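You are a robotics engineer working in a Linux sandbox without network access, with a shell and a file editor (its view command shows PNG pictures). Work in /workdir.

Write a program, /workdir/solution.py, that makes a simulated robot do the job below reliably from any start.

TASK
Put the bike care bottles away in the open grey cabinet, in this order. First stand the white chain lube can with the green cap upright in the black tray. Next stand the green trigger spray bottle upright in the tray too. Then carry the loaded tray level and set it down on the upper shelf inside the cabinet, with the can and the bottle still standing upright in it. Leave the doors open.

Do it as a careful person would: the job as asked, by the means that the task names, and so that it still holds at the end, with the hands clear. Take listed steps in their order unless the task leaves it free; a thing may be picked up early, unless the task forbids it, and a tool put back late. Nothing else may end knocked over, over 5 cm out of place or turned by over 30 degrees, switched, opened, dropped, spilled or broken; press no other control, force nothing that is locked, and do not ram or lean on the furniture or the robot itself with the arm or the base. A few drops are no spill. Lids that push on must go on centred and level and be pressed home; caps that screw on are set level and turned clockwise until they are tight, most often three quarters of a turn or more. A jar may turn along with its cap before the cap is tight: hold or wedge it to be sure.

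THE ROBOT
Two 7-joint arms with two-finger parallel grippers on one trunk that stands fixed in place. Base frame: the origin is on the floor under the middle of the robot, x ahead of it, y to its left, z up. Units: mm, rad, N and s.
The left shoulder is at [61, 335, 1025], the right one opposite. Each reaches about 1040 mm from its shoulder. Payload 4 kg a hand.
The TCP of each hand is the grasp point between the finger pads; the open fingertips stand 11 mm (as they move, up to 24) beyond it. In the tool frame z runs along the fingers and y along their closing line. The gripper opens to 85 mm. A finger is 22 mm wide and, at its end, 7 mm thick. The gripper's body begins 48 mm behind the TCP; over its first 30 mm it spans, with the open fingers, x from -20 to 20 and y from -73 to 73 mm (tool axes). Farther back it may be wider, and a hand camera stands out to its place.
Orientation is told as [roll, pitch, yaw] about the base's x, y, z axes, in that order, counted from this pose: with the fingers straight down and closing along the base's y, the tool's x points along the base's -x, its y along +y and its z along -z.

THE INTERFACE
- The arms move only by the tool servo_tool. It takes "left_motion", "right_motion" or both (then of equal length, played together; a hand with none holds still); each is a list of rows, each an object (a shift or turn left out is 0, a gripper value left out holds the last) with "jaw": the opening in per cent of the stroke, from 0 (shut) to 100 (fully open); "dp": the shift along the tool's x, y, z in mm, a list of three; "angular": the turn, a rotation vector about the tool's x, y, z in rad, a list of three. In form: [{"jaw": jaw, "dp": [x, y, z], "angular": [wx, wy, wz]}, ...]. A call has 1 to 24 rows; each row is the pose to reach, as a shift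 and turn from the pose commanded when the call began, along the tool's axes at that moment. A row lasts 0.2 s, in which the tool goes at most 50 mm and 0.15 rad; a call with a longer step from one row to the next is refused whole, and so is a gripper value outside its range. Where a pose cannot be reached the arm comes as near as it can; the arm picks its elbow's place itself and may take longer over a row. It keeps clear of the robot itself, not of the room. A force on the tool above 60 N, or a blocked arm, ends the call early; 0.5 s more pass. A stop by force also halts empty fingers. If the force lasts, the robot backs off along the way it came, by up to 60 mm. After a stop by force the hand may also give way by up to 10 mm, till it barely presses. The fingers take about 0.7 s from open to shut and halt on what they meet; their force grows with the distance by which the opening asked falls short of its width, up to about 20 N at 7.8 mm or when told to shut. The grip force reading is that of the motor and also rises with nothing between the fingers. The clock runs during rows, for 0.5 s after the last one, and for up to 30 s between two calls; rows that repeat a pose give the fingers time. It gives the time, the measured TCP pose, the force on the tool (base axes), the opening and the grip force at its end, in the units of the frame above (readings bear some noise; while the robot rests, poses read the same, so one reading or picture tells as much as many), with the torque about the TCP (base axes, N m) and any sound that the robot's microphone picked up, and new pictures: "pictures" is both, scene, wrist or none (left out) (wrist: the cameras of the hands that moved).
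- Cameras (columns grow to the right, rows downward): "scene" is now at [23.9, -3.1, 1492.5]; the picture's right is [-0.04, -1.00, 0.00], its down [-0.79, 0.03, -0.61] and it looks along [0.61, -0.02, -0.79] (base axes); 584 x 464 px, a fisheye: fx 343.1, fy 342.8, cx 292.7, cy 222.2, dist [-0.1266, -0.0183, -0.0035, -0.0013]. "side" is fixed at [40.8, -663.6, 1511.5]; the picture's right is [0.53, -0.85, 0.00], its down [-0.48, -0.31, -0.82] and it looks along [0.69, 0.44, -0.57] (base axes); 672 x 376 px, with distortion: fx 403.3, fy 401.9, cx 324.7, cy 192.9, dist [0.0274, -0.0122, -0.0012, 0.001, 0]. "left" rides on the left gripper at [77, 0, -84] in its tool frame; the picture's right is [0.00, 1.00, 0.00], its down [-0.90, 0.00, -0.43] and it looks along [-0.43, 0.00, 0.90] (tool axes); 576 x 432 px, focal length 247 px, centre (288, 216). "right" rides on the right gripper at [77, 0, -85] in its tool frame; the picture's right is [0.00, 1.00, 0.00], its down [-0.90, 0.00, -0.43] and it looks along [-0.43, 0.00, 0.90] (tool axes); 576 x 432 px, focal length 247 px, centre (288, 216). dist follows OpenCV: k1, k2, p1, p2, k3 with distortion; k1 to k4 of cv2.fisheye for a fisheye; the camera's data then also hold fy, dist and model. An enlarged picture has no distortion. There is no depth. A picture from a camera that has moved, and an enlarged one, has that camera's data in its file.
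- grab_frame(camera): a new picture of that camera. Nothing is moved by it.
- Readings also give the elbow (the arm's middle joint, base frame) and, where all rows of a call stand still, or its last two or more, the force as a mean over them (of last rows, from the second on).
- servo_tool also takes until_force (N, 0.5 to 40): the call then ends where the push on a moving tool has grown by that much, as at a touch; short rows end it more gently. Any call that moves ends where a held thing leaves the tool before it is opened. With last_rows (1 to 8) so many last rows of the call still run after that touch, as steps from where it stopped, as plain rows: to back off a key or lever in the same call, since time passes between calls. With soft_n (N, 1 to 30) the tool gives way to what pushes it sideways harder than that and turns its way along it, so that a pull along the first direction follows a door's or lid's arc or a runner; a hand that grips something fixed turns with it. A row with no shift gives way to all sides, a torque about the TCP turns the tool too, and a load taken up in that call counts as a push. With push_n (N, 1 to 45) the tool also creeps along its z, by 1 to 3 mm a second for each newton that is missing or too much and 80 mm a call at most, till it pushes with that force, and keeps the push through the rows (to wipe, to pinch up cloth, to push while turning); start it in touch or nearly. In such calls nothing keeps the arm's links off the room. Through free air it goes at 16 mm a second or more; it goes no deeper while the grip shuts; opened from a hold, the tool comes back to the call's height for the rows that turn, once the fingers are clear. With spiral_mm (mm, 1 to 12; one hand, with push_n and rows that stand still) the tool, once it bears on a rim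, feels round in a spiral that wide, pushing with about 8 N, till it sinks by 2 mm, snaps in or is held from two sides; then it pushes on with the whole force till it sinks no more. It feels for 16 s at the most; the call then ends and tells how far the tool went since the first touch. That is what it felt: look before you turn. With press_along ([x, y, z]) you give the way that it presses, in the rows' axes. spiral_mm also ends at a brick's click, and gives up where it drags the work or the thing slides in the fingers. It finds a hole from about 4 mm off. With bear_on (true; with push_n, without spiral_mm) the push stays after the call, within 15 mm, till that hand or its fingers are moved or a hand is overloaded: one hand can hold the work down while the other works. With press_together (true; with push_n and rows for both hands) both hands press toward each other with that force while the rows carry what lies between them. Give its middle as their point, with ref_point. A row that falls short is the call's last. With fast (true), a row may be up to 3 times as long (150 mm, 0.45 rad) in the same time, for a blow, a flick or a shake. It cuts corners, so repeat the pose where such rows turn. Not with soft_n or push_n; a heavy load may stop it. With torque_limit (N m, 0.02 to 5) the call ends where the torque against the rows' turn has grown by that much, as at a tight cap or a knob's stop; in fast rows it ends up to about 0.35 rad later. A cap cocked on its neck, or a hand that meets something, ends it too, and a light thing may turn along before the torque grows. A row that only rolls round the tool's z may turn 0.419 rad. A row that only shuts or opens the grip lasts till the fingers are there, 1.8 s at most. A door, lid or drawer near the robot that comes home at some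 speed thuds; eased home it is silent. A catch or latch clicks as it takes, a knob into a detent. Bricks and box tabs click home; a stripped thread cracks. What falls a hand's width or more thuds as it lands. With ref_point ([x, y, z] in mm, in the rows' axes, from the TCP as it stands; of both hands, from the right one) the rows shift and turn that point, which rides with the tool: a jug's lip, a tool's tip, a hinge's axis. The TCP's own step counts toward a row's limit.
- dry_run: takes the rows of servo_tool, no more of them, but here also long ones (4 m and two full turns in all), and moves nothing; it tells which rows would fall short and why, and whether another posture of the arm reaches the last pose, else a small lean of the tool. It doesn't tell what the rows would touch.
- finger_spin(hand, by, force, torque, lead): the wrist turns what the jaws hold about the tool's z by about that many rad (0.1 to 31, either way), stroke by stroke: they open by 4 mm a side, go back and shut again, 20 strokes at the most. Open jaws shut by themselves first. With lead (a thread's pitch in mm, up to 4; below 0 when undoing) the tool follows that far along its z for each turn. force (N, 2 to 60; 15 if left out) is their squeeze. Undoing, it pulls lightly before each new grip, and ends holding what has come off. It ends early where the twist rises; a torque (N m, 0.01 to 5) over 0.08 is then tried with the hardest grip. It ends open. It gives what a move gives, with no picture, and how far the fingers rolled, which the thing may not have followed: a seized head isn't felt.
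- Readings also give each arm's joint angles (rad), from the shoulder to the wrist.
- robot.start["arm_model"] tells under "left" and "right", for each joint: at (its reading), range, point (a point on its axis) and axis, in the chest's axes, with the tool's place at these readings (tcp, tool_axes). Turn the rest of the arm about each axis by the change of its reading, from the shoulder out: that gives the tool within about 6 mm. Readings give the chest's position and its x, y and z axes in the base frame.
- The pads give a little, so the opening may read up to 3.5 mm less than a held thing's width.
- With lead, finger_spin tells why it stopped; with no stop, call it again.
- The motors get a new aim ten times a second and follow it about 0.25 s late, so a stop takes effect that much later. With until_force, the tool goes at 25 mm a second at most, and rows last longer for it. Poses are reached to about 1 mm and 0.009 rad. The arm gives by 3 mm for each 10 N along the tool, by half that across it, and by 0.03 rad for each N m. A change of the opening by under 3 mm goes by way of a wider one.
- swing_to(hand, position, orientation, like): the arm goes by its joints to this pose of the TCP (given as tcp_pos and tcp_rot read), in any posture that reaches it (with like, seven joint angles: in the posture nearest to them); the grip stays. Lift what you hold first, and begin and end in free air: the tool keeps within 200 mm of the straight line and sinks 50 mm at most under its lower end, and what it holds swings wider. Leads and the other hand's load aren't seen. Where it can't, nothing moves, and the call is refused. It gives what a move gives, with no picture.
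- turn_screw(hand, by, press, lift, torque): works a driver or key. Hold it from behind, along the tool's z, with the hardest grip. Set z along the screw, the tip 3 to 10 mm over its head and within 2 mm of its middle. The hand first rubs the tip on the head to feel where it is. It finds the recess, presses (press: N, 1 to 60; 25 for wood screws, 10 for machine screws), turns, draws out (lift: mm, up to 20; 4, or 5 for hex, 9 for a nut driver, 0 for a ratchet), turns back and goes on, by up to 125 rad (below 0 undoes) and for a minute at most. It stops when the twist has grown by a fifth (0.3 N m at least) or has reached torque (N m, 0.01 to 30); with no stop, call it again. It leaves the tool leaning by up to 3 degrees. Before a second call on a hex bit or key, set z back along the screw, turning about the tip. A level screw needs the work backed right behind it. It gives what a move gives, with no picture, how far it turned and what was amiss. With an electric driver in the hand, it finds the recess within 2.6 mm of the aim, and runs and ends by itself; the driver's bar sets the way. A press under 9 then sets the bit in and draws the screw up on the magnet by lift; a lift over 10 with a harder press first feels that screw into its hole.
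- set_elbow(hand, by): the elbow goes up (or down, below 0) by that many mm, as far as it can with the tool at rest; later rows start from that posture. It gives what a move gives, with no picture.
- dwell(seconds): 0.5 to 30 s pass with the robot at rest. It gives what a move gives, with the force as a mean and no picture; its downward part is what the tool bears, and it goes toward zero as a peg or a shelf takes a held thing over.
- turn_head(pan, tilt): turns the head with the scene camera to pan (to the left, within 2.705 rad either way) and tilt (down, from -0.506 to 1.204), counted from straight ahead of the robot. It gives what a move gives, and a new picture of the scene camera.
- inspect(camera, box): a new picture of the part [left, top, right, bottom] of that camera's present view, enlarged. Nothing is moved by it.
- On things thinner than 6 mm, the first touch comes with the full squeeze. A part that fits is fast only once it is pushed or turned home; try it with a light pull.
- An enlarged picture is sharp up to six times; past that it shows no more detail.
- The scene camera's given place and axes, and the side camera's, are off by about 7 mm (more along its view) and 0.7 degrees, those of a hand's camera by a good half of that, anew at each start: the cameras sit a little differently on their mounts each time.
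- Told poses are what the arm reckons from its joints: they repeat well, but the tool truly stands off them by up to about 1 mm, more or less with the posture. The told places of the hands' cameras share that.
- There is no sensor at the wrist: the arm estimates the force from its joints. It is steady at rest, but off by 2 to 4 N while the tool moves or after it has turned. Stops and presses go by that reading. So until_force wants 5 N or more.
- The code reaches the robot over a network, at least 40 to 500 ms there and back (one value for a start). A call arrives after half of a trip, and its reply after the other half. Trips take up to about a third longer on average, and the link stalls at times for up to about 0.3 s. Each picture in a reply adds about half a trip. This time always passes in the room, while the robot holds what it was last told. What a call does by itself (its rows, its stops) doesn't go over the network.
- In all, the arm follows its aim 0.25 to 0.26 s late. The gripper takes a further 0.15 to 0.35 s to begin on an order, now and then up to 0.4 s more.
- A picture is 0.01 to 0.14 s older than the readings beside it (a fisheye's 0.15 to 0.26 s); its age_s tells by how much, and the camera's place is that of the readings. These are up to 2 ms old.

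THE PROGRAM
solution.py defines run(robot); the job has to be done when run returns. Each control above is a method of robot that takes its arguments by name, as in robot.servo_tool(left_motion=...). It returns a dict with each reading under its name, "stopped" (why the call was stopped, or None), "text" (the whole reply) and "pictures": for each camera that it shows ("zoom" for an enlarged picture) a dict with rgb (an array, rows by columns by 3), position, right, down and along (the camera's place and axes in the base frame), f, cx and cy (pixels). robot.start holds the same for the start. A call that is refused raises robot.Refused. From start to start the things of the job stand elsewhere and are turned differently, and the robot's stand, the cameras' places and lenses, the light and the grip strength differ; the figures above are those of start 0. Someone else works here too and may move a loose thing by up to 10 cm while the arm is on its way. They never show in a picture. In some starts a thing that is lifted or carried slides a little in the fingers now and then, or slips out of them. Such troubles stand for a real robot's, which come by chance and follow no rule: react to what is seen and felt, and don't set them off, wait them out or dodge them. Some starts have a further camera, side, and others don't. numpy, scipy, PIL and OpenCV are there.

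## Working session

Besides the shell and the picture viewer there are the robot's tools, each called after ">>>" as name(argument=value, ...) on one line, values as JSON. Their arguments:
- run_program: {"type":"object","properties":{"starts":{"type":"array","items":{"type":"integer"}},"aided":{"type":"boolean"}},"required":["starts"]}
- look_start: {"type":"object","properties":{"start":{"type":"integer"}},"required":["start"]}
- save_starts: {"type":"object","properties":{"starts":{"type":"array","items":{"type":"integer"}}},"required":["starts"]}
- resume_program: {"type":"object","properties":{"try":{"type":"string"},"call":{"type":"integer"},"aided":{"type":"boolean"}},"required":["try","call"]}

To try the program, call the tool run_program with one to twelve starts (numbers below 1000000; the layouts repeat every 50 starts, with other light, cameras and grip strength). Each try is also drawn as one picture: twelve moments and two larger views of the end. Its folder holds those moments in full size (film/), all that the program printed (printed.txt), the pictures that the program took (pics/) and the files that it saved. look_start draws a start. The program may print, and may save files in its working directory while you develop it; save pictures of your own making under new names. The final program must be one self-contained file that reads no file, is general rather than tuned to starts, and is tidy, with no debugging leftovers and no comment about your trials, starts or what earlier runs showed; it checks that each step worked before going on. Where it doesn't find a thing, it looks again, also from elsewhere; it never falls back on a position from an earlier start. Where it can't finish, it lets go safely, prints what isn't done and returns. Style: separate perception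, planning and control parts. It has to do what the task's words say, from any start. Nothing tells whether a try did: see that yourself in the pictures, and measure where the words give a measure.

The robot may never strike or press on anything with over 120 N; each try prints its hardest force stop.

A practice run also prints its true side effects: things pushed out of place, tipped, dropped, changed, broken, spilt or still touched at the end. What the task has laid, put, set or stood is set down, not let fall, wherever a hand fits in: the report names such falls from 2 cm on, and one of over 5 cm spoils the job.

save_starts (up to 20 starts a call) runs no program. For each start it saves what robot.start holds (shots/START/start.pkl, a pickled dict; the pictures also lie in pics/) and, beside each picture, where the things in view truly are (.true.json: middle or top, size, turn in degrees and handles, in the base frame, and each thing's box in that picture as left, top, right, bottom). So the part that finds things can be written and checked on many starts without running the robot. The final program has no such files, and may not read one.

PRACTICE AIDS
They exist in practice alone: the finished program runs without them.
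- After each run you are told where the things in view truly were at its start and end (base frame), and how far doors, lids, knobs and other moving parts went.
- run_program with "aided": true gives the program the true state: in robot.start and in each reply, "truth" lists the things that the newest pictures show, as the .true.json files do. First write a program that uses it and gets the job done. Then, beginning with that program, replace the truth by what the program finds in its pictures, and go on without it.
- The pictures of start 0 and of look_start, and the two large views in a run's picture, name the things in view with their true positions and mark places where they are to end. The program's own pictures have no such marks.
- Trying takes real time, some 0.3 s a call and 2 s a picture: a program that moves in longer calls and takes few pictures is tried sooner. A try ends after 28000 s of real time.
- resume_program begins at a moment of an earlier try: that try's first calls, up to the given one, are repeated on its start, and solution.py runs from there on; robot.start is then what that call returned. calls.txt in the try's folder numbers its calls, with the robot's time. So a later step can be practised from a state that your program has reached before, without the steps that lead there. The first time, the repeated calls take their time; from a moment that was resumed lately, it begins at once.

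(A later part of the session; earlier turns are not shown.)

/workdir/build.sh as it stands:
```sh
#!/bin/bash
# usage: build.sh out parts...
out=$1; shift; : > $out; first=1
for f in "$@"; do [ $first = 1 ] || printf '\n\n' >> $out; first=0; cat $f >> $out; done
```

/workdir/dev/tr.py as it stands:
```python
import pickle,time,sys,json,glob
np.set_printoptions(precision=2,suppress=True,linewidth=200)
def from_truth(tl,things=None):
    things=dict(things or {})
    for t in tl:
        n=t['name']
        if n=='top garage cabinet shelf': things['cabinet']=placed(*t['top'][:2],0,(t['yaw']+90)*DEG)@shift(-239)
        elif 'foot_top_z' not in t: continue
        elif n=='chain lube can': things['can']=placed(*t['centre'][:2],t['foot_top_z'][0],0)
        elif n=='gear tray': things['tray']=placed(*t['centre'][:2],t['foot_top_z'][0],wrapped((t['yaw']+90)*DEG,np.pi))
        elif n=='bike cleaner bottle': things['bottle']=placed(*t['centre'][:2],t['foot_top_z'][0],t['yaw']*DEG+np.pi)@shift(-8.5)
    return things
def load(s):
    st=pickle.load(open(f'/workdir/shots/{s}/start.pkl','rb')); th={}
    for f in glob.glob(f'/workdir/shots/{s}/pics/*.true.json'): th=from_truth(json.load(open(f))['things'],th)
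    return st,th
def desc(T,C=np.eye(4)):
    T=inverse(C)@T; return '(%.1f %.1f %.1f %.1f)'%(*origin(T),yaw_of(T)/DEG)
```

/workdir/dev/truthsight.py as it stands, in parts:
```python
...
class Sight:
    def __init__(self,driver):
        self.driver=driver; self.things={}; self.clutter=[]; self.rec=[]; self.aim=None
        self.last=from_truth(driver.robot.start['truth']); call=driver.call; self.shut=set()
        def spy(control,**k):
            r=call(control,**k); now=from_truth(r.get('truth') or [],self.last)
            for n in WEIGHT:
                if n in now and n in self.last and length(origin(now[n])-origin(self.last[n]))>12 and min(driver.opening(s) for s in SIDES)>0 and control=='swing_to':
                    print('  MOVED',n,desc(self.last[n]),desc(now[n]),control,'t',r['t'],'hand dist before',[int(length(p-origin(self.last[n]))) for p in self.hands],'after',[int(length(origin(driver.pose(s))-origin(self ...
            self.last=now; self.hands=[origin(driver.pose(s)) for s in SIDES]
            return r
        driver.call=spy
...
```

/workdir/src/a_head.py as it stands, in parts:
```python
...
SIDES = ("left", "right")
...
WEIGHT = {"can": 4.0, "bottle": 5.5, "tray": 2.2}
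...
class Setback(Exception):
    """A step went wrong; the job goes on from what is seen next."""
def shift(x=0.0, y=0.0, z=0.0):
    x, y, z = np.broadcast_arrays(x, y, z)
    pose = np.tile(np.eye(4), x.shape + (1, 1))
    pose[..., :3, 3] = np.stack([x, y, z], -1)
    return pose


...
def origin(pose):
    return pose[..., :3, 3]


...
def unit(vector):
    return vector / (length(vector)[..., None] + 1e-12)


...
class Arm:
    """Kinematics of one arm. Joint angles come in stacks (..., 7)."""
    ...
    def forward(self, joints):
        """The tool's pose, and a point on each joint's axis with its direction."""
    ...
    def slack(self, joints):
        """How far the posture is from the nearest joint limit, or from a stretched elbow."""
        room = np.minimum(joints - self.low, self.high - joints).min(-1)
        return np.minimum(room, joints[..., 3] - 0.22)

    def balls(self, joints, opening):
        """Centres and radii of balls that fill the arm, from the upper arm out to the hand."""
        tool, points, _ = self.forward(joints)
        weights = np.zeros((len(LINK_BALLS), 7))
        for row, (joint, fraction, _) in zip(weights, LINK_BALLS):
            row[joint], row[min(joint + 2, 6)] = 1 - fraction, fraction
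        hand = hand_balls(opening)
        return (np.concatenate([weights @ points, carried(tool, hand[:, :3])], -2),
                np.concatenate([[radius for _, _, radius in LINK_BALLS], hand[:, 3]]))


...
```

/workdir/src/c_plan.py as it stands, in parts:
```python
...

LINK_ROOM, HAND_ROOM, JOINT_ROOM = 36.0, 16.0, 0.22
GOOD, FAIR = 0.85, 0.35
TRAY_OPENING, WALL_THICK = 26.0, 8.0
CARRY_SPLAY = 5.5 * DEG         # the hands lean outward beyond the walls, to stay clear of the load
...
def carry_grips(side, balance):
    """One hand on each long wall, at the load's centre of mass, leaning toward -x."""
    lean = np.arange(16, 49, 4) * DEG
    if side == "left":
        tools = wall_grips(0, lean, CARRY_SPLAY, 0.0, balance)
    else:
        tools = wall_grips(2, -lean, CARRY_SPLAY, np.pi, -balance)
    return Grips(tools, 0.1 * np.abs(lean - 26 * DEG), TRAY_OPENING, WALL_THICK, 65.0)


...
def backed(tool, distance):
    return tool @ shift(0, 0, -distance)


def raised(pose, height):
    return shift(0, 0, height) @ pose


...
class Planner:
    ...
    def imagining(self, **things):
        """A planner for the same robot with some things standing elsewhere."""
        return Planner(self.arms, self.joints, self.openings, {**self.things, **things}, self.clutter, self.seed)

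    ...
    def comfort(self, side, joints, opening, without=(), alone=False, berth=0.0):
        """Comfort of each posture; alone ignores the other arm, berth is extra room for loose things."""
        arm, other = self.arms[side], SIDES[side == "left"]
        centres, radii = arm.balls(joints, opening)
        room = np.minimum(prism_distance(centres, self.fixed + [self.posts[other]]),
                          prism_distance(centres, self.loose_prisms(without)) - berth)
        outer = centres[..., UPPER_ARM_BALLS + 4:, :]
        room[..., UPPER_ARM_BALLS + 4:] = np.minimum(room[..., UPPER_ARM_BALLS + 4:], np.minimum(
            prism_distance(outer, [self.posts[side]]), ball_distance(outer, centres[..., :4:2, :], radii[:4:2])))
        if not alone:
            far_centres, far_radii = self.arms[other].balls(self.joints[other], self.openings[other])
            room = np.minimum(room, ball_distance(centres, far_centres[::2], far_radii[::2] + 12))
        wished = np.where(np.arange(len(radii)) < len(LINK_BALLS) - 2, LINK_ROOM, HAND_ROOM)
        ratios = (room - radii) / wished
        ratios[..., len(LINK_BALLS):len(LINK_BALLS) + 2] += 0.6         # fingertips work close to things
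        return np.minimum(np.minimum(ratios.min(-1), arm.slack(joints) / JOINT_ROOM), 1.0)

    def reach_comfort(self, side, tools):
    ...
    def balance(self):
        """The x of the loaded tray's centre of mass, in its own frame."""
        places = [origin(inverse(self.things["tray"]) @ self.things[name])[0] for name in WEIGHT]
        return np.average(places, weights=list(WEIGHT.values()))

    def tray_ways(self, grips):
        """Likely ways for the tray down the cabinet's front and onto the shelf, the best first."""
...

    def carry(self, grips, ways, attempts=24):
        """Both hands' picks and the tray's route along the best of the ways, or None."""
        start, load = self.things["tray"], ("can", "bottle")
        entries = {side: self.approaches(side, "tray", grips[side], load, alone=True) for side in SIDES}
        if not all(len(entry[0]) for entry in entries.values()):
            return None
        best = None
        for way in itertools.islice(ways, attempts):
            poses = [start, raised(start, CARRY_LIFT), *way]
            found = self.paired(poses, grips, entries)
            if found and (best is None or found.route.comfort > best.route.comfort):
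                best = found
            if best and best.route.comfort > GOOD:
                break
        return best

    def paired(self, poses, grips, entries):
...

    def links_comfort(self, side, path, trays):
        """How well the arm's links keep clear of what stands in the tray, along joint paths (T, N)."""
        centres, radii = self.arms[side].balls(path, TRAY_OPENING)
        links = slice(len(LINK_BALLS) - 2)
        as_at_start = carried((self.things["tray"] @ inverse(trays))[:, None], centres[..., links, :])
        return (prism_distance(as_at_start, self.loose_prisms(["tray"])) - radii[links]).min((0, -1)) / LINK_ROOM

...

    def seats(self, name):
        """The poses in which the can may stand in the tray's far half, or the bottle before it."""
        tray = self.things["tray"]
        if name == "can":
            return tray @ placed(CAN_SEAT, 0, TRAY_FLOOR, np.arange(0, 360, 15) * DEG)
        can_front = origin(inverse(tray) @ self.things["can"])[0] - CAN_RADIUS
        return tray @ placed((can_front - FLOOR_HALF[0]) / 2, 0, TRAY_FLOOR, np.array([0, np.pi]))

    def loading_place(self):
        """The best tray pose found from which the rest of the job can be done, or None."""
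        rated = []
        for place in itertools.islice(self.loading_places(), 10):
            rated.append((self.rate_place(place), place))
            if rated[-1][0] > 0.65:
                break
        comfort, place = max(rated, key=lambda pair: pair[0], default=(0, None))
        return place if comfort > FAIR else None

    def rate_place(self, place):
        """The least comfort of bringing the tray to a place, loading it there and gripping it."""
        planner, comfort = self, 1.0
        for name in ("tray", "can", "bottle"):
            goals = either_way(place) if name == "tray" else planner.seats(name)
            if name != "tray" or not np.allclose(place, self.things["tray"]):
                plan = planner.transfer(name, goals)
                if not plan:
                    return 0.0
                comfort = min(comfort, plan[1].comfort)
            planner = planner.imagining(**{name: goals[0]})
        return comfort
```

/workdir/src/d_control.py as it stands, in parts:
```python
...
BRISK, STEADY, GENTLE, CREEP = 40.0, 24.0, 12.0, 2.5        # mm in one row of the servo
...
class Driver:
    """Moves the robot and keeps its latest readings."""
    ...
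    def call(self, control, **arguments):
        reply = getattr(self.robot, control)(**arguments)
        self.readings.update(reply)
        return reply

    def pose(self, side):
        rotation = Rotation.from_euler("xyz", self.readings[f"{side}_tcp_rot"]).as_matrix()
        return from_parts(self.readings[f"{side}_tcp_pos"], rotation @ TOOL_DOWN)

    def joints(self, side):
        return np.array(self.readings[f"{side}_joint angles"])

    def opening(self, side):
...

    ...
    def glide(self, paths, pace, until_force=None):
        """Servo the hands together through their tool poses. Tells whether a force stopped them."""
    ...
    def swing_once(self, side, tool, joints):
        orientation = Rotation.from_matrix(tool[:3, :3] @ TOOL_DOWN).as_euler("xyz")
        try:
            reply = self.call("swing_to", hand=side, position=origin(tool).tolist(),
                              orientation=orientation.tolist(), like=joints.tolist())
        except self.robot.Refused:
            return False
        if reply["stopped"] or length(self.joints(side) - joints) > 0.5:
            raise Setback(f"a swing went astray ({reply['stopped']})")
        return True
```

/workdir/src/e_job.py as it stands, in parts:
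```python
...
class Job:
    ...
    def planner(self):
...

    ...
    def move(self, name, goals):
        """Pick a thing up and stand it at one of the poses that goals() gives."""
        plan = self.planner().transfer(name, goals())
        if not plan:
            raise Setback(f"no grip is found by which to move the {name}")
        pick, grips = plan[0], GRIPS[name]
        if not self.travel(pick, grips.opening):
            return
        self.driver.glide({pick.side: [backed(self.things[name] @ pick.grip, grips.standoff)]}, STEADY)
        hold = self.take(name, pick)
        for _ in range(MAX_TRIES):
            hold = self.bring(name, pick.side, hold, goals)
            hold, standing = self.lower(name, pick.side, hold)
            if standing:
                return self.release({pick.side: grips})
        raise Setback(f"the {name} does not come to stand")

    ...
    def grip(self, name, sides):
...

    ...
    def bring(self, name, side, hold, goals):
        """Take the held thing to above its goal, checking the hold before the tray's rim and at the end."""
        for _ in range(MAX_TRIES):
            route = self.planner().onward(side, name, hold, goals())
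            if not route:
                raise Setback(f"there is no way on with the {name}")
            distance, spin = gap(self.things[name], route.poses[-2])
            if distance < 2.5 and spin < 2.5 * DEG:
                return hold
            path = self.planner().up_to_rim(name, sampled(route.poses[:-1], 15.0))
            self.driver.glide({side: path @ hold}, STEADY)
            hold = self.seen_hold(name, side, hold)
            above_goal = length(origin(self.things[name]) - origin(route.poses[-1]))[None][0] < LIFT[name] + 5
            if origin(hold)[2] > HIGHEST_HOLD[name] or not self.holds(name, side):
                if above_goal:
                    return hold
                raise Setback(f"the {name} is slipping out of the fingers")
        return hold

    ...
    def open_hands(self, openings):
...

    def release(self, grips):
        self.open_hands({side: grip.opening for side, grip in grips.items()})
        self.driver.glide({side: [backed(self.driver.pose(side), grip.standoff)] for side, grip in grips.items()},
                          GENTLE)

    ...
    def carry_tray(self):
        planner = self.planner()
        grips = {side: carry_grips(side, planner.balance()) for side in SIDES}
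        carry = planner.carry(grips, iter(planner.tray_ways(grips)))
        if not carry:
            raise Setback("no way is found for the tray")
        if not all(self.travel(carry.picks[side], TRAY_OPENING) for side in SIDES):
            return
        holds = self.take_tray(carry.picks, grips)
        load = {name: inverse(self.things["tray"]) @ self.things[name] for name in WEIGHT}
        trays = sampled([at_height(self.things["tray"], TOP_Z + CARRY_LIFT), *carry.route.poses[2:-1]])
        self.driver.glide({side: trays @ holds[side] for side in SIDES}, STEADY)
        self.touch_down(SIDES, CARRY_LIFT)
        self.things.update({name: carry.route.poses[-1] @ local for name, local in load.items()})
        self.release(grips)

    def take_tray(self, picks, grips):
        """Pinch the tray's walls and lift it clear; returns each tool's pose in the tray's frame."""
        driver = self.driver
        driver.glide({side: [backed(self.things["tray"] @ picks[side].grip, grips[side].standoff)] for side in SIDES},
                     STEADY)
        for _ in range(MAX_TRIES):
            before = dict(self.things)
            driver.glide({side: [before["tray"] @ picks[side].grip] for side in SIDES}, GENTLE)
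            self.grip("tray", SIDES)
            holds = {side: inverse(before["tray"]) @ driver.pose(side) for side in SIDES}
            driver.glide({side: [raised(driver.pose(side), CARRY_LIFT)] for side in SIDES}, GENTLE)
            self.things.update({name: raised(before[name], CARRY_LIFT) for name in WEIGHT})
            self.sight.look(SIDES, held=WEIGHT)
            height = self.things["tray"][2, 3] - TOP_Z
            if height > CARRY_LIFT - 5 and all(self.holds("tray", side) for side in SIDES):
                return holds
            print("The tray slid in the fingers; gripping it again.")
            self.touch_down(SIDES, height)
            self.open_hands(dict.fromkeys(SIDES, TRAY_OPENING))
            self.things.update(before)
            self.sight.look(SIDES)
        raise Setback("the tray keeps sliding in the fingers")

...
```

```bash
cd /workdir && ls runs/013_start1/film runs/013_start1/pics | head -40; cat > /tmp/l.py <<'E'
import sys,pickle,glob,numpy as np
sys.path.insert(0,'/workdir')
exec(open('/workdir/src/a_head.py').read()); exec(open('/workdir/dev/tr.py').read())
for f in sorted(glob.glob(sys.argv[1]+'/look*.pkl')):
    r=pickle.load(open(f,'rb')); R=r['readings']
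    print(f[-7:-4],R['t'],list(r['pics']),r['held'],*[(np.array(R[s+'_tcp_pos']).round(),np.array(R[s+'_joint angles']),R[s+'_grip_width']) for s in r['pics'] if s!='scene'])
E
python /tmp/l.py runs/013_start1 | cut -c1-260
```

```text
runs/013_start1/film:
00_0s.png
01_26s.png
02_49s.png
03_68s.png
04_92s.png
05_124s.png
06_157s.png
07_199s.png
08_247s.png
09_293s.png
10_364s.png
11_438s.png

runs/013_start1/pics:
000_left.json
000_left.png
000_right.json
000_right.png
000_scene.json
000_scene.png
000_side.json
000_side.png
013_scene.json
013_scene.png
014_zoom.json
014_zoom.png
015_left.json
015_left.png
016_right.json
016_right.png
021_zoom.json
021_zoom.png
023_left.json
023_left.png
025_zoom.json
025_zoom.png
026_left.json
026_left.png
028_zoom.json
001 26.2 ['scene', 'left', 'right'] [] (array([ 417.,  429., 1300.]), array([-1.65,  0.34, -0.89,  1.41, -0.93,  1.78,  1.71]), 85.3) (array([ 377., -437., 1230.]), array([-0.94,  0.02,  0.3 ,  1.85, -1.06,  1.79,  2.01]), 85.3)
002 36.7 ['scene', 'left'] [] (array([ 551.,   60., 1177.]), array([-0.61,  0.44, -0.85,  1.69, -1.05,  0.89,  1.73]), 33.9)
003 39.1 ['scene', 'left'] [] (array([ 598.,   11., 1075.]), array([-0.32,  0.53, -0.74,  1.75, -1.05,  0.47,  1.73]), 33.9)
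004 41.5 ['scene', 'left'] [] (array([611., -22., 979.]), array([-0.04,  0.61, -0.64,  1.8 , -1.  ,  0.08,  1.69]), 33.9)
005 48.6 ['scene', 'left'] ['tray'] (array([646., -67., 945.]), array([ 0.12,  0.73, -0.53,  1.66, -0.99,  0.05,  1.66]), 4.1)
006 52.6 ['scene', 'left'] ['tray'] (array([ 634., -143.,  944.]), array([ 0.78,  0.93, -0.42,  1.17, -1.77, -1.1 ,  1.51]), 4.1)
007 55.8 ['scene', 'left'] ['tray'] (array([ 634., -143.,  931.]), array([ 0.78,  0.95, -0.42,  1.18, -1.76, -1.09,  1.49]), 4.1)
008 75.0 ['scene', 'left', 'right'] [] (array([ 418.,  429., 1230.]), array([-1.63,  0.41, -0.84,  1.63, -0.93,  1.67,  1.94]), 84.7) (array([ 377., -437., 1230.]), array([-0.94,  0.02,  0.3 ,  1.85, -1.06,  1.79,  2.01]), 85.3)
009 78.1 ['scene', 'left'] [] (array([ 497.,  396., 1183.]), array([-1.35,  0.47, -0.75,  1.67, -0.97,  1.43,  2.  ]), 84.7)
010 80.2 ['scene', 'left'] [] (array([ 574.,  333., 1110.]), array([-1.05,  0.56, -0.66,  1.71, -1.01,  1.14,  2.05]), 84.7)
011 82.2 ['scene', 'left'] [] (array([ 613.,  268., 1037.]), array([-0.81,  0.64, -0.61,  1.75, -1.04,  0.91,  2.09]), 84.7)
012 89.8 ['scene', 'left'] ['can'] (array([ 656.,  194., 1024.]), array([-0.62,  0.7 , -0.63,  1.7 , -1.09,  0.74,  2.05]), 66.1)
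013 92.5 ['scene', 'left'] ['can'] (array([ 669.,   89., 1058.]), array([-0.42,  0.65, -0.67,  1.65, -1.14,  0.58,  1.92]), 66.1)
014 95.3 ['scene', 'left'] ['can'] (array([ 688.,  -57., 1057.]), array([-0.08,  0.72, -0.63,  1.5 , -1.16,  0.35,  1.8 ]), 66.1)
015 103.0 ['scene', 'left'] ['can'] (array([ 688.,  -58., 1000.]), array([-0.18,  0.89, -0.84,  1.56, -1.27,  0.18,  2.09]), 66.1)
016 115.0 ['scene', 'left', 'right'] [] (array([ 417.,  429., 1230.]), array([-1.64,  0.4 , -0.83,  1.64, -0.93,  1.67,  1.95]), 84.7) (array([ 377., -437., 1230.]), array([-0.94,  0.02,  0.3 ,  1.85, -1.06,  1.79,  2.01]), 85.3)
017 127.4 ['scene', 'left'] [] (array([ 480., -345., 1029.]), array([ 0.66,  0.75, -0.43,  1.33, -0.39,  0.2 ,  0.69]), 84.7)
018 130.1 ['scene', 'left'] [] (array([ 594., -320., 1007.]), array([ 0.63,  0.86, -0.41,  1.4 , -0.39, -0.28,  0.64]), 84.7)
019 132.7 ['scene', 'left'] [] (array([ 679., -255.,  996.]), array([ 0.62,  0.97, -0.38,  1.45, -0.39, -0.75,  0.57]), 84.7)
020 159.3 ['scene', 'left', 'right'] [] (array([ 417.,  429., 1230.]), array([-1.87,  0.81, -1.6 ,  1.63, -0.47,  1.28,  1.51]), 85.3) (array([ 377., -437., 1230.]), array([-0.94,  0.02,  0.3 ,  1.85, -1.06,  1.79,  2.01]), 85.3)
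021 168.9 ['scene', 'left'] [] (array([ 615., -263., 1208.]), array([ 0.4 ,  0.71, -0.86,  1.42, -0.81, -0.59,  0.81]), 85.3)
022 170.7 ['scene', 'left'] [] (array([ 657., -262., 1094.]), array([ 0.52,  0.87, -0.68,  1.41, -0.7 , -0.74,  0.81]), 85.3)
023 172.8 ['scene', 'left'] [] (array([ 672., -264.,  996.]), array([ 0.7 ,  0.99, -0.38,  1.4 , -0.6 , -0.83,  0.7 ]), 85.3)
024 199.0 ['scene', 'left', 'right'] [] (array([ 417.,  429., 1230.]), array([-1.84,  0.6 , -1.3 ,  1.63, -0.71,  1.45,  1.75]), 85.3) (array([ 377., -437., 1230.]), array([-0.94,  0.02,  0.31,  1.85, -1.06,  1.79,  2.01]), 85.3)
025 207.5 ['scene', 'left'] [] (array([ 528., -236., 1113.]), array([-0.03,  0.95, -1.22,  1.5 , -0.28,  0.15,  1.45]), 85.3)
026 209.8 ['scene', 'left'] [] (array([ 600., -284., 1035.]), array([ 0.24,  0.98, -0.96,  1.44, -0.45, -0.23,  1.24]), 85.3)
027 213.8 ['scene', 'left'] [] (array([ 668., -271.,  996.]), array([ 0.77,  1.02, -0.38,  1.32, -0.78, -0.9 ,  0.81]), 85.3)
028 240.9 ['scene', 'left', 'right'] [] (array([ 417.,  429., 1230.]), array([-1.63,  0.4 , -0.83,  1.64, -0.93,  1.68,  1.95]), 85.3) (array([ 377., -437., 1230.]), array([-0.94,  0.02,  0.31,  1.85, -1.06,  1.79,  2.01]), 85.3)
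029 249.2 ['scene', 'left'] [] (array([ 494., -247., 1073.]), array([ 0.08,  0.83, -1.09,  1.65, -0.7 , -0.05,  1.19]), 85.3)
030 251.2 ['scene', 'left'] [] (array([ 584., -271., 1014.]), array([ 0.33,  0.89, -0.83,  1.51, -0.77, -0.32,  1.09]), 85.3)
031 255.1 ['scene', 'left'] [] (array([ 662., -280.,  997.]), array([ 0.85,  1.06, -0.38,  1.21, -0.95, -1.  ,  0.94]), 85.3)
032 282.8 ['scene', 'left', 'right'] [] (array([ 417.,  429., 1230.]), array([-1.64,  0.41, -0.84,  1.63, -0.92,  1.67,  1.94]), 84.7) (array([ 377., -437., 1230.]), array([-0.94,  0.02,  0.31,  1.85, -1.06,  1.79,  2.01]), 85.3)
033 293.1 ['scene', 'left'] [] (array([ 451., -330., 1046.]), array([ 0.55,  0.73, -0.75,  1.54, -1.24, -0.26,  1.45]), 84.7)
034 295.3 ['scene', 'left'] [] (array([ 569., -321., 1000.]), array([ 0.69,  0.89, -0.6 ,  1.36, -1.15, -0.59,  1.26]), 84.7)
035 298.0 ['scene', 'left'] [] (array([ 657., -287.,  996.]), array([ 0.9 ,  1.11, -0.39,  1.1 , -1.05, -1.08,  1.03]), 84.7)
036 327.1 ['scene', 'left', 'right'] [] (array([ 418.,  428., 1230.]), array([-1.64,  0.4 , -0.84,  1.64, -0.93,  1.67,  1.95]), 84.7) (array([ 377., -437., 1230.]), array([-0.94,  0.02,  0.31,  1.85, -1.06,  1.79,  2.01]), 85.3)
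037 333.7 ['scene', 'right'] [] (array([ 551., -413., 1009.]), array([-0.81,  0.32, -0.34,  1.88, -0.77,  0.76,  1.33]), 85.3)
038 337.9 ['scene', 'right'] [] (array([ 618., -386.,  941.]), array([-0.92,  0.58, -0.84,  2.04, -0.41, -0.  ,  1.05]), 85.3)
039 340.6 ['scene', 'right'] [] (array([ 663., -334., 1020.]), array([-1.01,  0.77, -1.17,  2.15, -0.17, -0.49,  0.88]), 85.3)
040 348.6 ['scene', 'right'] ['bottle'] (array([ 757., -308., 1006.]), array([-0.75,  0.85, -1.01,  1.88, -0.24, -0.43,  0.93]), 70.8)
041 351.4 ['scene', 'right'] ['bottle'] (array([ 679., -202., 1040.]), array([-0.77,  0.76, -1.16,  2.03, -0.23, -0.38,  0.92]), 70.8)
042 354.7 ['scene', 'right'] ['bottle'] (array([ 605.,  -62., 1041.]), array([-0.61,  0.78, -1.23,  2.08, -0.18, -0.35,  0.94]), 70.8)
043 362.5 ['scene', 'right'] ['bottle'] (array([606., -63., 982.]), array([-0.56,  0.93, -1.17,  2.14, -0.11, -0.51,  0.99]), 70.8)
044 375.9 ['scene', 'left', 'right'] [] (array([ 418.,  429., 1230.]), array([-1.64,  0.4 , -0.84,  1.64, -0.93,  1.67,  1.95]), 84.7) (array([ 260., -539., 1230.]), array([-2.41,  1.02, -1.85,  1.65, -0.26,  1.42,  1.32]), 85.3)
045 388.5 ['scene', 'left'] [] (array([583., 251., 976.]), array([ 0.08,  0.37, -0.18,  1.72,  0.28,  0.73, -0.53]), 26.1)
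046 391.4 ['scene', 'left'] [] (array([614., 130., 980.]), array([ 0.44,  0.4 , -0.05,  1.79,  0.65,  0.45, -1.08]), 26.1)
047 393.5 ['scene', 'left'] [] (array([594.,  32., 980.]), array([ 0.63,  0.41,  0.02,  1.84,  0.85,  0.27, -1.38]), 26.1)
048 403.1 ['scene', 'right'] [] (array([ 680., -276., 1137.]), array([-1.09,  0.83, -1.57,  1.9 , -1.25, -0.31,  1.37]), 26.1)
049 405.8 ['scene', 'right'] [] (array([ 652., -203., 1053.]), array([-0.82,  0.94, -1.63,  1.95, -1.34, -0.76,  1.47]), 26.1)
050 407.8 ['scene', 'right'] [] (array([ 594., -152.,  981.]), array([-0.55,  0.84, -1.48,  1.99, -1.47, -0.94,  1.46]), 26.1)
051 414.7 ['scene', 'left', 'right'] ['can', 'bottle', 'tray'] (array([637.,  23., 956.]), array([ 0.62,  0.53,  0.03,  1.72,  0.84,  0.3 , -1.37]), 6.4) (array([ 636., -142.,  955.]), array([-0.44,  0.91, -1.37,  1.88, -1.42, -0.96,  1.47]), 6.1)
052 433.1 ['scene', 'left', 'right'] [] (array([644., -42., 564.]), array([ 0.72,  1.39,  0.13,  1.5 , -0.24, -0.43, -0.37]), 26.1) (array([ 615., -223.,  567.]), array([ 0.26,  1.36,  0.01,  1.93, -0.16, -0.84, -0.3 ]), 26.1)
```

```bash
cd /workdir && cp solution.py /tmp/aided1.py && cat > dev/e6.py <<'E'
def run(robot):
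    d=Driver.__new__(Driver); d.robot=robot; d.readings=dict(robot.start)
    def show(r,tag):
        print(tag,{k:r[k] for k in r if k.startswith('left') or k in('t','stopped')})
    show(robot.start,'start')
    r=d.call('grab_frame',camera='left'); r=d.call('grab_frame',camera='scene'); r=d.call('grab_frame',camera='side')
    rows=d.rows('left',np.array([raised(d.pose('left'),h) for h in (3,9,18,25,28)]))
    print(robot.dry_run(left_motion=rows)['text'])
    r=d.call('servo_tool',left_motion=rows); print(r['text'])
    r=d.call('dwell',seconds=1); show(r,'dwell')
    print([t for t in r['truth'] if 'bottle' in t['name']])
    rows=d.rows('left',np.array([raised(d.pose('left'),h) for h in np.arange(2,30,2)]))
    r=d.call('servo_tool',left_motion=rows); print(r['text'])
E
./build.sh solution.py src/a_head.py dev/tr.py src/c_plan.py src/d_control.py dev/e6.py
```

```text
(no output)
```

>>> resume_program(try="013_start1", call=95, aided=true)

```text
start 1: the program ran to its end; ended at 148 s after 7 calls; force stops 0; side effects: cleaner is still touched; picture: runs/014_start1/film.png
truly, at the start (base frame, mm): chain lube can middle [658.0, 191.0, 981.0], turned -57.0 degrees; gear tray top [717.0, -33.0, 903.0], turned 32.0 degrees; bike cleaner bottle middle [761.0, -310.0, 1012.0], turned -58.0 degrees; gear tray middle [717.0, -33.0, 917.0], turned 32.0 degrees; top garage cabinet shelf top [777.0, -120.0, 482.0], turned -90.0 degrees; bike cleaner bottle trigger middle [745.0, -284.0, 1080.0], turned to -0.0 degrees (shut 0.0, open 20.0)
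truly, at the end (base frame, mm): chain lube can middle [690.0, -61.0, 985.0], turned -57.0 degrees; bike cleaner bottle middle [760.0, -310.0, 1013.0], turned -52.0 degrees; gear tray middle [643.0, -60.0, 917.0], turned 90.0 degrees; top garage cabinet shelf top [777.0, -120.0, 482.0], turned -90.0 degrees; bike cleaner bottle trigger middle [742.0, -288.0, 1082.0], turned to -0.0 degrees (shut 0.0, open 20.0); lid middle [690.0, -61.0, 1057.0], turned -57.0 degrees
truly, parts that move: bike cleaner bottle trigger turns from 0 (shut) to 20 (open) degrees: -0 at the start, -0 to -0 on the way, -0 at the end
 [-0.11, -0.26, -0.02]
left_grip_width: 56.8
left_finger_force: 33.8
left_joint angles: [0.693, 1.164, -0.274, 0.951, -0.562, -0.431, 0.738]
left_elbow: [360.0, 88.1, 1193.1]
right_tcp_pos: [377.0, -437.1, 1229.6]
right_tcp_rot: [0.0, 1.162, -2.421]
right_contact_force: [2.6, 0.8, 2.1]
right_torque: [-0.13, 0.9, 0.33]
right_grip_width: 85.3
right_finger_force: 0.0
right_joint angles: [-0.939, 0.021, 0.305, 1.852, -1.058, 1.794, 2.014]
right_elbow: [62.0, -341.9, 1445.0]
left joints allow a turn about the tool's z of: [6.283, -5.76]
chest position: [0.0, 0.1, 1024.6]
chest axes: [[1.0, 0.0, -0.0001], [0.0, 1.0, 0.0], [0.0001, 0.0, 1.0]]
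head pan, tilt: [-0.162, 0.799]
stops so far: 1
stopped in row 5 (left hand): the arm was blocked; the commanded pose is now the measured one
dwell {'stopped': None, 't': 143.7, 'left_tcp_pos': [761.8, -315.6, 977.3], 'left_tcp_rot': [-0.009, 1.367, 2.512], 'left_contact_force': [-1.4, 0.6, -1.0], 'left_mean force': [-1.47, 0.76, -0.97], 'left_torque': [-0.17, -0.24, 0.03], 'left_grip_width': 56.8, 'left_finger_force': 33.6, 'left_joint angles': [0.691, 1.164, -0.278, 0.951, -0.557, -0.433, 0.733], 'left_elbow': [361.0, 88.3, 1193.0]}
[{'name': 'bike cleaner bottle', 'centre': [760.0, -310.0, 1013.0], 'size': [99.0, 52.0, 225.0], 'yaw': -53.0, 'tilt': 1, 'foot_top_z': [900.0, 1126.0]}, {'name': 'bike cleaner bottle trigger', 'centre': [742.0, -286.0, 1081.0], 'handles': [[738.0, -281.0, 1076.0]], 'moves': 'turns', 'axis': [-0.79, -0.61, 0.0], 'pivot': [745.0, -290.0, 1104.0], 'now': -0.0, 'shut_open': [0.0, 20.0]}]
t: 147.6
left_tcp_pos: [761.6, -315.5, 978.2]
left_tcp_rot: [-0.023, 1.337, 2.496]
left_contact_force: [0.1, 1.2, -2.4]
left_torque: [-0.05, -0.05, -0.26]
left_grip_width: 56.0
left_finger_force: 31.4
left_joint angles: [0.71, 1.148, -0.229, 0.942, -0.637, -0.384, 0.771]
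left_elbow: [354.0, 83.9, 1198.0]
right_tcp_pos: [377.0, -437.1, 1229.6]
right_tcp_rot: [0.0, 1.162, -2.421]
right_contact_force: [2.1, 0.4, 1.2]
right_torque: [-0.13, 0.88, 0.48]
right_grip_width: 85.3
right_finger_force: 0.0
right_joint angles: [-0.939, 0.021, 0.305, 1.852, -1.058, 1.794, 2.014]
right_elbow: [62.0, -341.9, 1445.0]
left joints allow a turn about the tool's z of: [6.283, -5.934]
chest position: [0.0, 0.0, 1024.6]
chest axes: [[1.0, 0.0, -0.0001], [0.0, 1.0, 0.0001], [0.0001, -0.0001, 1.0]]
head pan, tilt: [-0.162, 0.799]
stops so far: 2
stopped in row 14 (left hand): the arm was blocked; the commanded pose is now the measured one
```

```bash
cd /workdir && cat > /tmp/l2.py <<'E'
import sys,pickle,glob,numpy as np
exec(open('/workdir/src/a_head.py').read()); exec(open('/workdir/dev/tr.py').read())
st,_=load(1); arms={s:Arm(st,s) for s in SIDES}
print(arms['left'].upper,arms['left'].fore,arms['left'].hand)
def torque(s,q,load):
    T,P,A=arms[s].forward(np.array(q)); S,E,W,H=P[1],P[3],P[5],origin(T)
    print if 0 else 0
    ms=[(1.16,S+(E-S)*.237),(1.16,S+(E-S)*.78),(.93,E+(W-E)*.24),(.68,E+(W-E)*.866),(.68,W+(H-W)*.146),(.5,W+(H-W)*.436),(1.1,W+(H-W)*.68),(load/9.81,H)]
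    return [abs(sum(m*9.81*np.cross(p-P[j],[0,0,-1])@A[j] for m,p in ms[k:])/1000) for j,k in((1,0),(2,1),(3,2),(4,3),(5,4))]
print(np.array(torque('left',[0.691, 1.164, -0.278, 0.951, -0.557, -0.433, 0.733],0)),np.array(torque('left',[0.691, 1.164, -0.278, 0.951, -0.557, -0.433, 0.733],5.5)))
for d in sys.argv[1:]:
  for f in sorted(glob.glob(d+'/look*.pkl')):
    r=pickle.load(open(f,'rb')); R=r['readings']
    for s in r['pics']:
        if s=='scene': continue
        w=sum(WEIGHT[n] for n in r['held'])/(2 if len(r['held'])>1 else 1)
        t=np.array(torque(s,R[s+'_joint angles'],w))
        if t[0]>25: print(f[-22:],s,r['held'],t,np.array(R[s+'_tcp_pos']),R[s+'_contact_force'])
E
python /tmp/l2.py runs/013_start1 runs/013_start2; head -30 runs/014_start1/printed.txt | cut -c1-600; cat runs/013_start2/printed.txt
```

```text
420.79696471166335 314.32041613758065 309.50075866552197
[30.36  2.21 10.98  0.89  2.35] [35.6   2.53 14.01  1.36  3.59]
013_start1/look006.pkl left ['tray'] [27.62  1.6   9.68  2.64  0.7 ] [ 633.7 -143.1  944. ] [-3.5, -0.5, -5.4]
013_start1/look007.pkl left ['tray'] [27.71  1.63  9.58  2.59  0.75] [ 634.5 -142.7  930.9] [0.9, 0.5, 0.9]
013_start1/look018.pkl left [] [25.44  3.88 10.13  0.51  2.34] [ 594.  -320.1 1007. ] [-2.9, -1.9, -0.9]
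013_start1/look019.pkl left [] [26.25  3.28  9.2   1.18  2.68] [ 679.4 -255.4  996.4] [-0.5, -0.2, -0.9]
013_start1/look023.pkl left [] [26.63  2.87  9.2   1.52  2.43] [ 672.5 -263.9  996.2] [-1.1, 0.2, -0.1]
013_start1/look027.pkl left [] [27.17  2.37  9.26  1.83  2.17] [ 667.9 -271.4  995.7] [-0.2, -0.7, 1.1]
013_start1/look031.pkl left [] [27.88  1.9   9.31  2.16  1.88] [ 661.6 -280.5  997. ] [2.5, 0.5, 0.1]
013_start1/look034.pkl left [] [25.3   4.43  9.56  1.56  0.63] [ 569.3 -320.7 1000.4] [-1.3, 0.7, 1.1]
013_start1/look035.pkl left [] [28.49  1.5   9.33  2.4   1.65] [ 656.9 -287.   996.1] [-2.1, -0.6, -0.2]
013_start2/look004.pkl right [] [26.82  3.49 10.3   1.11  1.42] [777.   -4.5 991.9] [0.2, 0.9, -0.7]
013_start2/look005.pkl right ['tray'] [30.4   3.53 11.26  1.32  1.75] [821.9 -14.  947.3] [1.0, 0.0, -2.8]
013_start2/look006.pkl right ['tray'] [26.32  3.31 11.1   0.77  1.96] [776.4 -98.2 947. ] [2.1, 0.9, -2.7]
013_start2/look007.pkl right ['tray'] [26.45  3.29 10.96  0.74  1.93] [776.7 -98.  932.8] [-0.8, 0.0, 0.6]
013_start2/look014.pkl left ['can'] [31.36  6.95 12.02  2.44  1.31] [ 848.1  -28.1 1058.5] [3.5, -1.9, -1.5]
013_start2/look015.pkl left ['can'] [31.35  6.93 12.03  2.45  1.32] [ 848.   -29.4 1061.1] [3.9, -0.2, -3.0]
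013_start2/look016.pkl left ['can'] [31.35  7.88 11.2   2.22  0.87] [ 848.   -29.7 1003.1] [-0.7, -0.7, -0.2]
013_start2/look021.pkl left ['bottle'] [25.37 14.1   3.42  3.72  0.67] [ 646.2 -202.3 1005.3] [0.1, 0.8, -6.7]
013_start2/look032.pkl left ['can', 'bottle', 'tray'] [30.7   3.93 12.57  1.46  2.26] [817.7  65.  953. ] [-0.1, 4.0, -6.1]
013_start2/look032.pkl right ['can', 'bottle', 'tray'] [28.13  9.28  7.65  2.92  0.88] [775.5 -97.  956.2] [0.1, 0.4, -5.6]
013_start2/look033.pkl left [] [26.28  3.18  9.84  0.93  1.36] [817.8  65.7 931.5] [0.4, -0.3, 0.6]
013_start2/look034.pkl left ['can', 'bottle', 'tray'] [30.54  4.14 12.51  1.45  2.28] [816.2  66.5 954.2] [1.4, 3.9, -4.2]
013_start2/look034.pkl right ['can', 'bottle', 'tray'] [28.2   9.14  7.85  2.91  0.86] [776.7 -95.5 954.3] [-0.1, -3.0, -6.0]
start {'stopped': None, 't': 139.1, 'left_tcp_pos': [763.0, -315.5, 976.6], 'left_tcp_rot': [-0.009, 1.391, 2.512], 'left_contact_force': [-1.5, -0.2, 0.2], 'left_mean force': [-1.1, -0.33, 0.37], 'left_torque': [0.06, -0.1, 0.21], 'left_grip_width': 57.7, 'left_finger_force': 36.9, 'left_joint angles': [0.679, 1.18, -0.309, 0.956, -0.499, -0.471, 0.709], 'left_elbow': [366.1, 90.9, 1187.0], "left joints allow a turn about the tool's z of": [6.283, -5.76]}
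every row is in reach
t: 142.0
left_tcp_pos: [761.6, -315.7, 977.3]
left_tcp_rot: [-0.012, 1.365, 2.506]
left_contact_force: [-0.6, 1.3, -1.2]
left_torque: [-0.11, -0.26, -0.02]
left_grip_width: 56.8
left_finger_force: 33.8
left_joint angles: [0.693, 1.164, -0.274, 0.951, -0.562, -0.431, 0.738]
left_elbow: [360.0, 88.1, 1193.1]
right_tcp_pos: [377.0, -437.1, 1229.6]
right_tcp_rot: [0.0, 1.162, -2.421]
right_contact_force: [2.6, 0.8, 2.1]
right_torque: [-0.13, 0.9, 0.33]
right_grip_width: 85.3
right_finger_force: 0.0
right_joint angles: [-0.939, 0.021, 0.305, 1.852, -1.058, 1.794, 2.014]
right_elbow: [62.0, -341.9, 1445.0]
left joints allow a turn about the tool's z of: [6.283, -5.76]
chest position: [0.0, 0.1, 1024.6]
chest axes: [[1.0, 0.0, -0.0001], [0.0, 1.0, 0.0], [0.0001, 0.0, 1.0]]
head pan, tilt: [-0.162, 0.799]
stops so far: 1
stopped in row 5 (left hand): the arm was blocked; the commanded pose is now the measured one
dwell {'stopped': None, 't': 143.7, 'left_tcp_pos': [761.8, -315.6, 977.3], 'left_tcp_rot': [-0.009, 1.367, 2.512], 'left_contact_force': [-1.4, 0.6, -1.0], 'left_mean force': [-1.47, 0.76, -0.97], 'left_torque': [-0.17, -0.24, 0.03], 'left_grip_width': 56.8, 'left_finger_force': 33.6, 'left_joint angles': [0.691, 1.164, -0.278, 0.951, -0.557, -0.433, 0.733], 'left_elbow': [361.0, 88.3, 1193.0]}
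[{'name': 'bike cleaner bottle', 'centre': [760.0, -310.0, 1013.0], 'size': [99.0, 52.0, 225.0], 'yaw': -53.0, 'tilt': 1, 'foot_top_z': [900.0, 1126.0]}, {'name': 'bike cleaner bottle trigger', 'centre': [742.0, -286.0, 1081.0], 'handles': [[738.0, -281.0, 1076.0]], 'moves': 'turns', 'axis': [-0.79, -0.61, 0.0], 'pivot': [745.0, -290.0, 1104.0], 'now': -0.0, 'shut_open': [0.0, 20.0]}]
t: 147.6
left_tcp_pos: [761.6, -315.5, 978.2]
left_tcp_rot: [-0.023, 1.337, 2.496]
  slid tray [-1.46 -4.21  0.53]
  slid can [ 1.64 -0.69  4.2 ]
  slid can [ 0. -3.  6.]
  slid bottle [-0.04 -2.14  6.  ]
  slid tray [ 0. -2.  6.]
The tray slid in the fingers; gripping it again.
The loaded tray stands on the upper shelf.
```

```bash
cd /workdir && cat > dev/e6.py <<'E'
def run(robot):
    st=pickle.load(open('/workdir/shots/1/start.pkl','rb')) if 0 else None
    d=Driver.__new__(Driver); d.robot=robot; d.readings=dict(robot.start)
    def tq():
        q=d.joints('left'); S=np.array([61,335,1025.]); E=np.array(d.readings['left_elbow']); T=d.pose('left'); H=origin(T); W=H-309.5*T[:3,2]
        a=unit(np.cross([0,0,1],E-S))
        return abs(sum(w*np.cross(p-S,[0,0,-1])@a for w,p in((19.4,E),(19.9,W),(15.9,H))))/1000
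    for i in range(9):
        z=d.pose('left')[2,3]; t=tq()
        r=d.call('servo_tool',left_motion=d.rows('left',np.array([raised(d.pose('left'),h) for h in (3,9,18,25,28)])))
        print(i,'tq %.1f'%t,'rose %.1f'%(d.pose('left')[2,3]-z),r['stopped'],origin(d.pose('left')),r['left_contact_force'],r['left_tcp_rot'])
        T=d.pose('left'); T[2,3]=980
        r=d.call('servo_tool',left_motion=d.rows('left',np.array([shift(-13*f,12*f,0)@T for f in (.2,.5,.8,1)])))
E
./build.sh solution.py src/a_head.py dev/tr.py src/c_plan.py src/d_control.py dev/e6.py
```

```text
(no output)
```

>>> resume_program(try="013_start1", call=95, aided=true)

```text
start 1: the program ran to its end; ended at 170 s after 18 calls; force stops 0; side effects: cleaner is still touched; picture: runs/015_start1/film.png
truly, at the start (base frame, mm): chain lube can middle [658.0, 191.0, 981.0], turned -57.0 degrees; gear tray top [717.0, -33.0, 903.0], turned 32.0 degrees; bike cleaner bottle middle [761.0, -310.0, 1012.0], turned -58.0 degrees; gear tray middle [717.0, -33.0, 917.0], turned 32.0 degrees; top garage cabinet shelf top [777.0, -120.0, 482.0], turned -90.0 degrees; bike cleaner bottle trigger middle [745.0, -284.0, 1080.0], turned to -0.0 degrees (shut 0.0, open 20.0)
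truly, at the end (base frame, mm): chain lube can middle [690.0, -61.0, 985.0], turned -57.0 degrees; gear tray top [643.0, -60.0, 903.0], turned 90.0 degrees; bike cleaner bottle middle [641.0, -202.0, 1015.0], turned -50.0 degrees; gear tray middle [643.0, -60.0, 917.0], turned 90.0 degrees; top garage cabinet shelf top [777.0, -120.0, 482.0], turned -90.0 degrees; bike cleaner bottle trigger middle [621.0, -178.0, 1083.0], turned to -0.0 degrees (shut 0.0, open 20.0); lid middle [690.0, -61.0, 1057.0], turned -57.0 degrees
truly, parts that move: bike cleaner bottle trigger turns from 0 (shut) to 20 (open) degrees: -0 at the start, -0 to -0 on the way, -0 at the end
0 tq 35.7 rose 0.9 stopped in row 5 (left hand): the arm was blocked; the commanded pose is now the measured one [ 762.  -316.   977.5] [-0.7, -0.2, -1.4] [-0.017, 1.365, 2.503]
1 tq 34.9 rose 0.2 stopped in row 5 (left hand): the arm was blocked; the commanded pose is now the measured one [ 747.9 -303.6  978.4] [-0.2, 0.0, -3.8] [-0.021, 1.328, 2.498]
2 tq 34.1 rose 29.6 None [ 734.2 -292.  1008.3] [-0.4, -0.1, -6.2] [-0.023, 1.33, 2.497]
3 tq 33.2 rose 28.5 None [ 721.3 -279.5 1007.6] [-1.0, 0.1, -6.9] [-0.021, 1.33, 2.498]
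4 tq 32.4 rose 28.1 None [ 708.3 -267.2 1007.1] [0.0, 0.3, -7.1] [-0.021, 1.329, 2.497]
5 tq 31.6 rose 28.2 None [ 695.6 -255.9 1009. ] [-2.6, -0.8, -6.8] [-0.021, 1.33, 2.498]
6 tq 30.8 rose 28.5 None [ 683.  -243.5 1007.4] [-1.9, -0.7, -6.3] [-0.021, 1.33, 2.498]
7 tq 30.0 rose 28.5 None [ 669.8 -232.  1008.3] [-1.0, 0.3, -5.9] [-0.021, 1.33, 2.497]
8 tq 29.2 rose 28.1 None [ 656.2 -219.4 1007.9] [-0.4, 0.0, -8.4] [-0.021, 1.328, 2.498]
```

```bash
cd /workdir && python - <<'E'
import re
p='src/a_head.py'; s=open(p).read()
s=s.replace('''    def balls(self, joints, opening):''','''    def shoulder_torque(self, joints, load):
        """The torque (N m) with which the shoulder holds up the arm and a load in the hand."""
        tool, points, axes = self.forward(joints)
        weights = ((19.4, points[..., 3, :]), (19.9, points[..., 5, :]), (10.4 + load, origin(tool)))
        moment = sum(weight * (place - self.shoulder) for weight, place in weights)
        return np.abs(np.cross(moment, axes[..., 1, :])[..., 2]) / 1000

    def balls(self, joints, opening):''')
open(p,'w').write(s)
p='src/c_plan.py'; s=open(p).read()
s=s.replace('''LINK_ROOM, HAND_ROOM, JOINT_ROOM = 36.0, 16.0, 0.22
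''','''LINK_ROOM, HAND_ROOM, JOINT_ROOM = 36.0, 16.0, 0.22
SHOULDER_LIMIT, TORQUE_ROOM = 34.0, 4.0                     # N m
''')
s=s.replace('''        """Comfort of each posture; alone ignores the other arm, berth is extra room for loose things."""''','''        """Comfort of each posture.

        without names the things that are in hand. alone means that the other arm shares their weight and is
        checked elsewhere. berth is extra room to keep from the loose things.
        """''')
s=s.replace('''        return np.minimum(np.minimum(ratios.min(-1), arm.slack(joints) / JOINT_ROOM), 1.0)
''','''        load = sum(WEIGHT[name] for name in without) / (2 if alone else 1)
        strength = (SHOULDER_LIMIT - arm.shoulder_torque(joints, load)) / TORQUE_ROOM
        return np.minimum(np.minimum(ratios.min(-1), arm.slack(joints) / JOINT_ROOM), np.minimum(strength, 1.0))
''')
s=s.replace('''    def carry(self, grips, ways, attempts=24):
        """Both hands' picks and the tray's route along the best of the ways, or None."""
        start, load = self.things["tray"], ("can", "bottle")
''','''    def carry(self, attempts=24, enough=GOOD):
        """Both hands' picks and the tray's route to the shelf, or None."""
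        start, load = self.things["tray"], ("can", "bottle")
        grips = {side: carry_grips(side, self.balance()) for side in SIDES}
''')
s=s.replace("for way in itertools.islice(ways, attempts):","for way in self.tray_ways(grips)[:attempts]:")
s=s.replace('''            if best and best.route.comfort > GOOD:
                break
        return best
''','''            if best and best.route.comfort > enough:
                break
        return best
''')
s=s.replace('''            planner = planner.imagining(**{name: goals[0]})
        return comfort''','''            planner = planner.imagining(**{name: goals[0]})
        carry = planner.carry(12, min(comfort, DECENT))
        return min(comfort, carry.route.comfort) if carry else 0.0''')
s=s.replace("GOOD, FAIR = 0.85, 0.35","GOOD, DECENT, FAIR = 0.85, 0.62, 0.35").replace("if rated[-1][0] > 0.65:","if rated[-1][0] > DECENT:")
s=s.replace("TRAY_OPENING, WALL_THICK = 26.0, 8.0","TRAY_OPENING, WALL_THICK, CARRY_STANDOFF = 26.0, 8.0, 65.0").replace("TRAY_OPENING, WALL_THICK, 65.0)","TRAY_OPENING, WALL_THICK, CARRY_STANDOFF)")
s=s.replace("\n\n\n    def links_comfort","\n\n    def links_comfort").replace("\n\n\n    def seats","\n\n    def seats")
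open(p,'w').write(s)
p='src/e_job.py'; s=open(p).read()
s=s.replace('''        planner = self.planner()
        grips = {side: carry_grips(side, planner.balance()) for side in SIDES}
        carry = planner.carry(grips, iter(planner.tray_ways(grips)))
''','''        carry = self.planner().carry()
''')
s=s.replace("holds = self.take_tray(carry.picks, grips)","holds = self.take_tray(carry.picks)").replace("def take_tray(self, picks, grips):","def take_tray(self, picks):")
s=s.replace('''        driver.glide({side: [backed(self.things["tray"] @ picks[side].grip, grips[side].standoff)] for side in SIDES},
                     STEADY)''','''        driver.glide({side: [backed(self.things["tray"] @ picks[side].grip, CARRY_STANDOFF)] for side in SIDES}, STEADY)''')
s=s.replace('''        self.release(grips)
''','''        self.release(SIDES, TRAY_OPENING, CARRY_STANDOFF)
''').replace("return self.release({pick.side: grips})","return self.release([pick.side], grips.opening, grips.standoff)")
s=s.replace('''    def release(self, grips):
        self.open_hands({side: grip.opening for side, grip in grips.items()})
        self.driver.glide({side: [backed(self.driver.pose(side), grip.standoff)] for side, grip in grips.items()},
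                          GENTLE)''','''    def release(self, sides, opening, standoff):
        self.open_hands(dict.fromkeys(sides, opening))
        self.driver.glide({side: [backed(self.driver.pose(side), standoff)] for side in sides}, GENTLE)''')
s=s.replace("[None][0] <"," <")
open(p,'w').write(s)
p='src/d_control.py'; s=open(p).read()
s=s.replace('''raise Setback(f"a swing went astray ({reply['stopped']})")''','''raise Setback(f"a swing went astray ({reply['stopped']}) {self.joints(side)} {joints}")''')
open(p,'w').write(s)
p='dev/truthsight.py'; s=open(p).read()
s=s.replace("and min(driver.opening(s) for s in SIDES)>0 and control=='swing_to':","and n not in self.heldnow and max(r[s+'_finger_force'] for s in SIDES)<8:").replace("self.shut=set()","self.heldnow=(); self.hands=[]")
open(p,'w').write(s)
E
cat /tmp/m4.py
```

```text
exec(open('solution.py').read())
for s in map(int,sys.argv[1:]):
    st,th=load(s); arms={h:Arm(st,h) for h in SIDES}; C=th['cabinet']
    J={h:np.array(st[h+'_joint angles']) for h in SIDES}
    P=Planner(arms,J,{h:85. for h in SIDES},{'cabinet':C},[],0); out=[]
    for h in SIDES:
        r=P.retreat(h); w=P.way_to_lookout(h); out.append((h[0],r is not None and int(gap(r,arms[h].forward(J[h])[0])[0]),w and len(w))); 
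        if w: J[h]=w[-1]
    P=P.imagining(**th); t=time.time()
    place=P.loading_place(); dt=time.time()-t
    if place is None: print(s,out,'NO PLACE',{n:desc(th[n],C) for n in WEIGHT}); continue
    for n in ('tray','can','bottle'):
        goals=either_way(place) if n=='tray' else P.seats(n)
        if n!='tray' or not np.allclose(place,th['tray']):
            r=P.transfer(n,goals); w=P.transit(r[0].side,r[0].joints)
            out.append((n,r[0].side[0],round(float(r[1].comfort),2),w and len(w)))
        P=P.imagining(**{n:goals[0]})
    print(s,desc(place,C),'%.0fs'%dt,*out)
```

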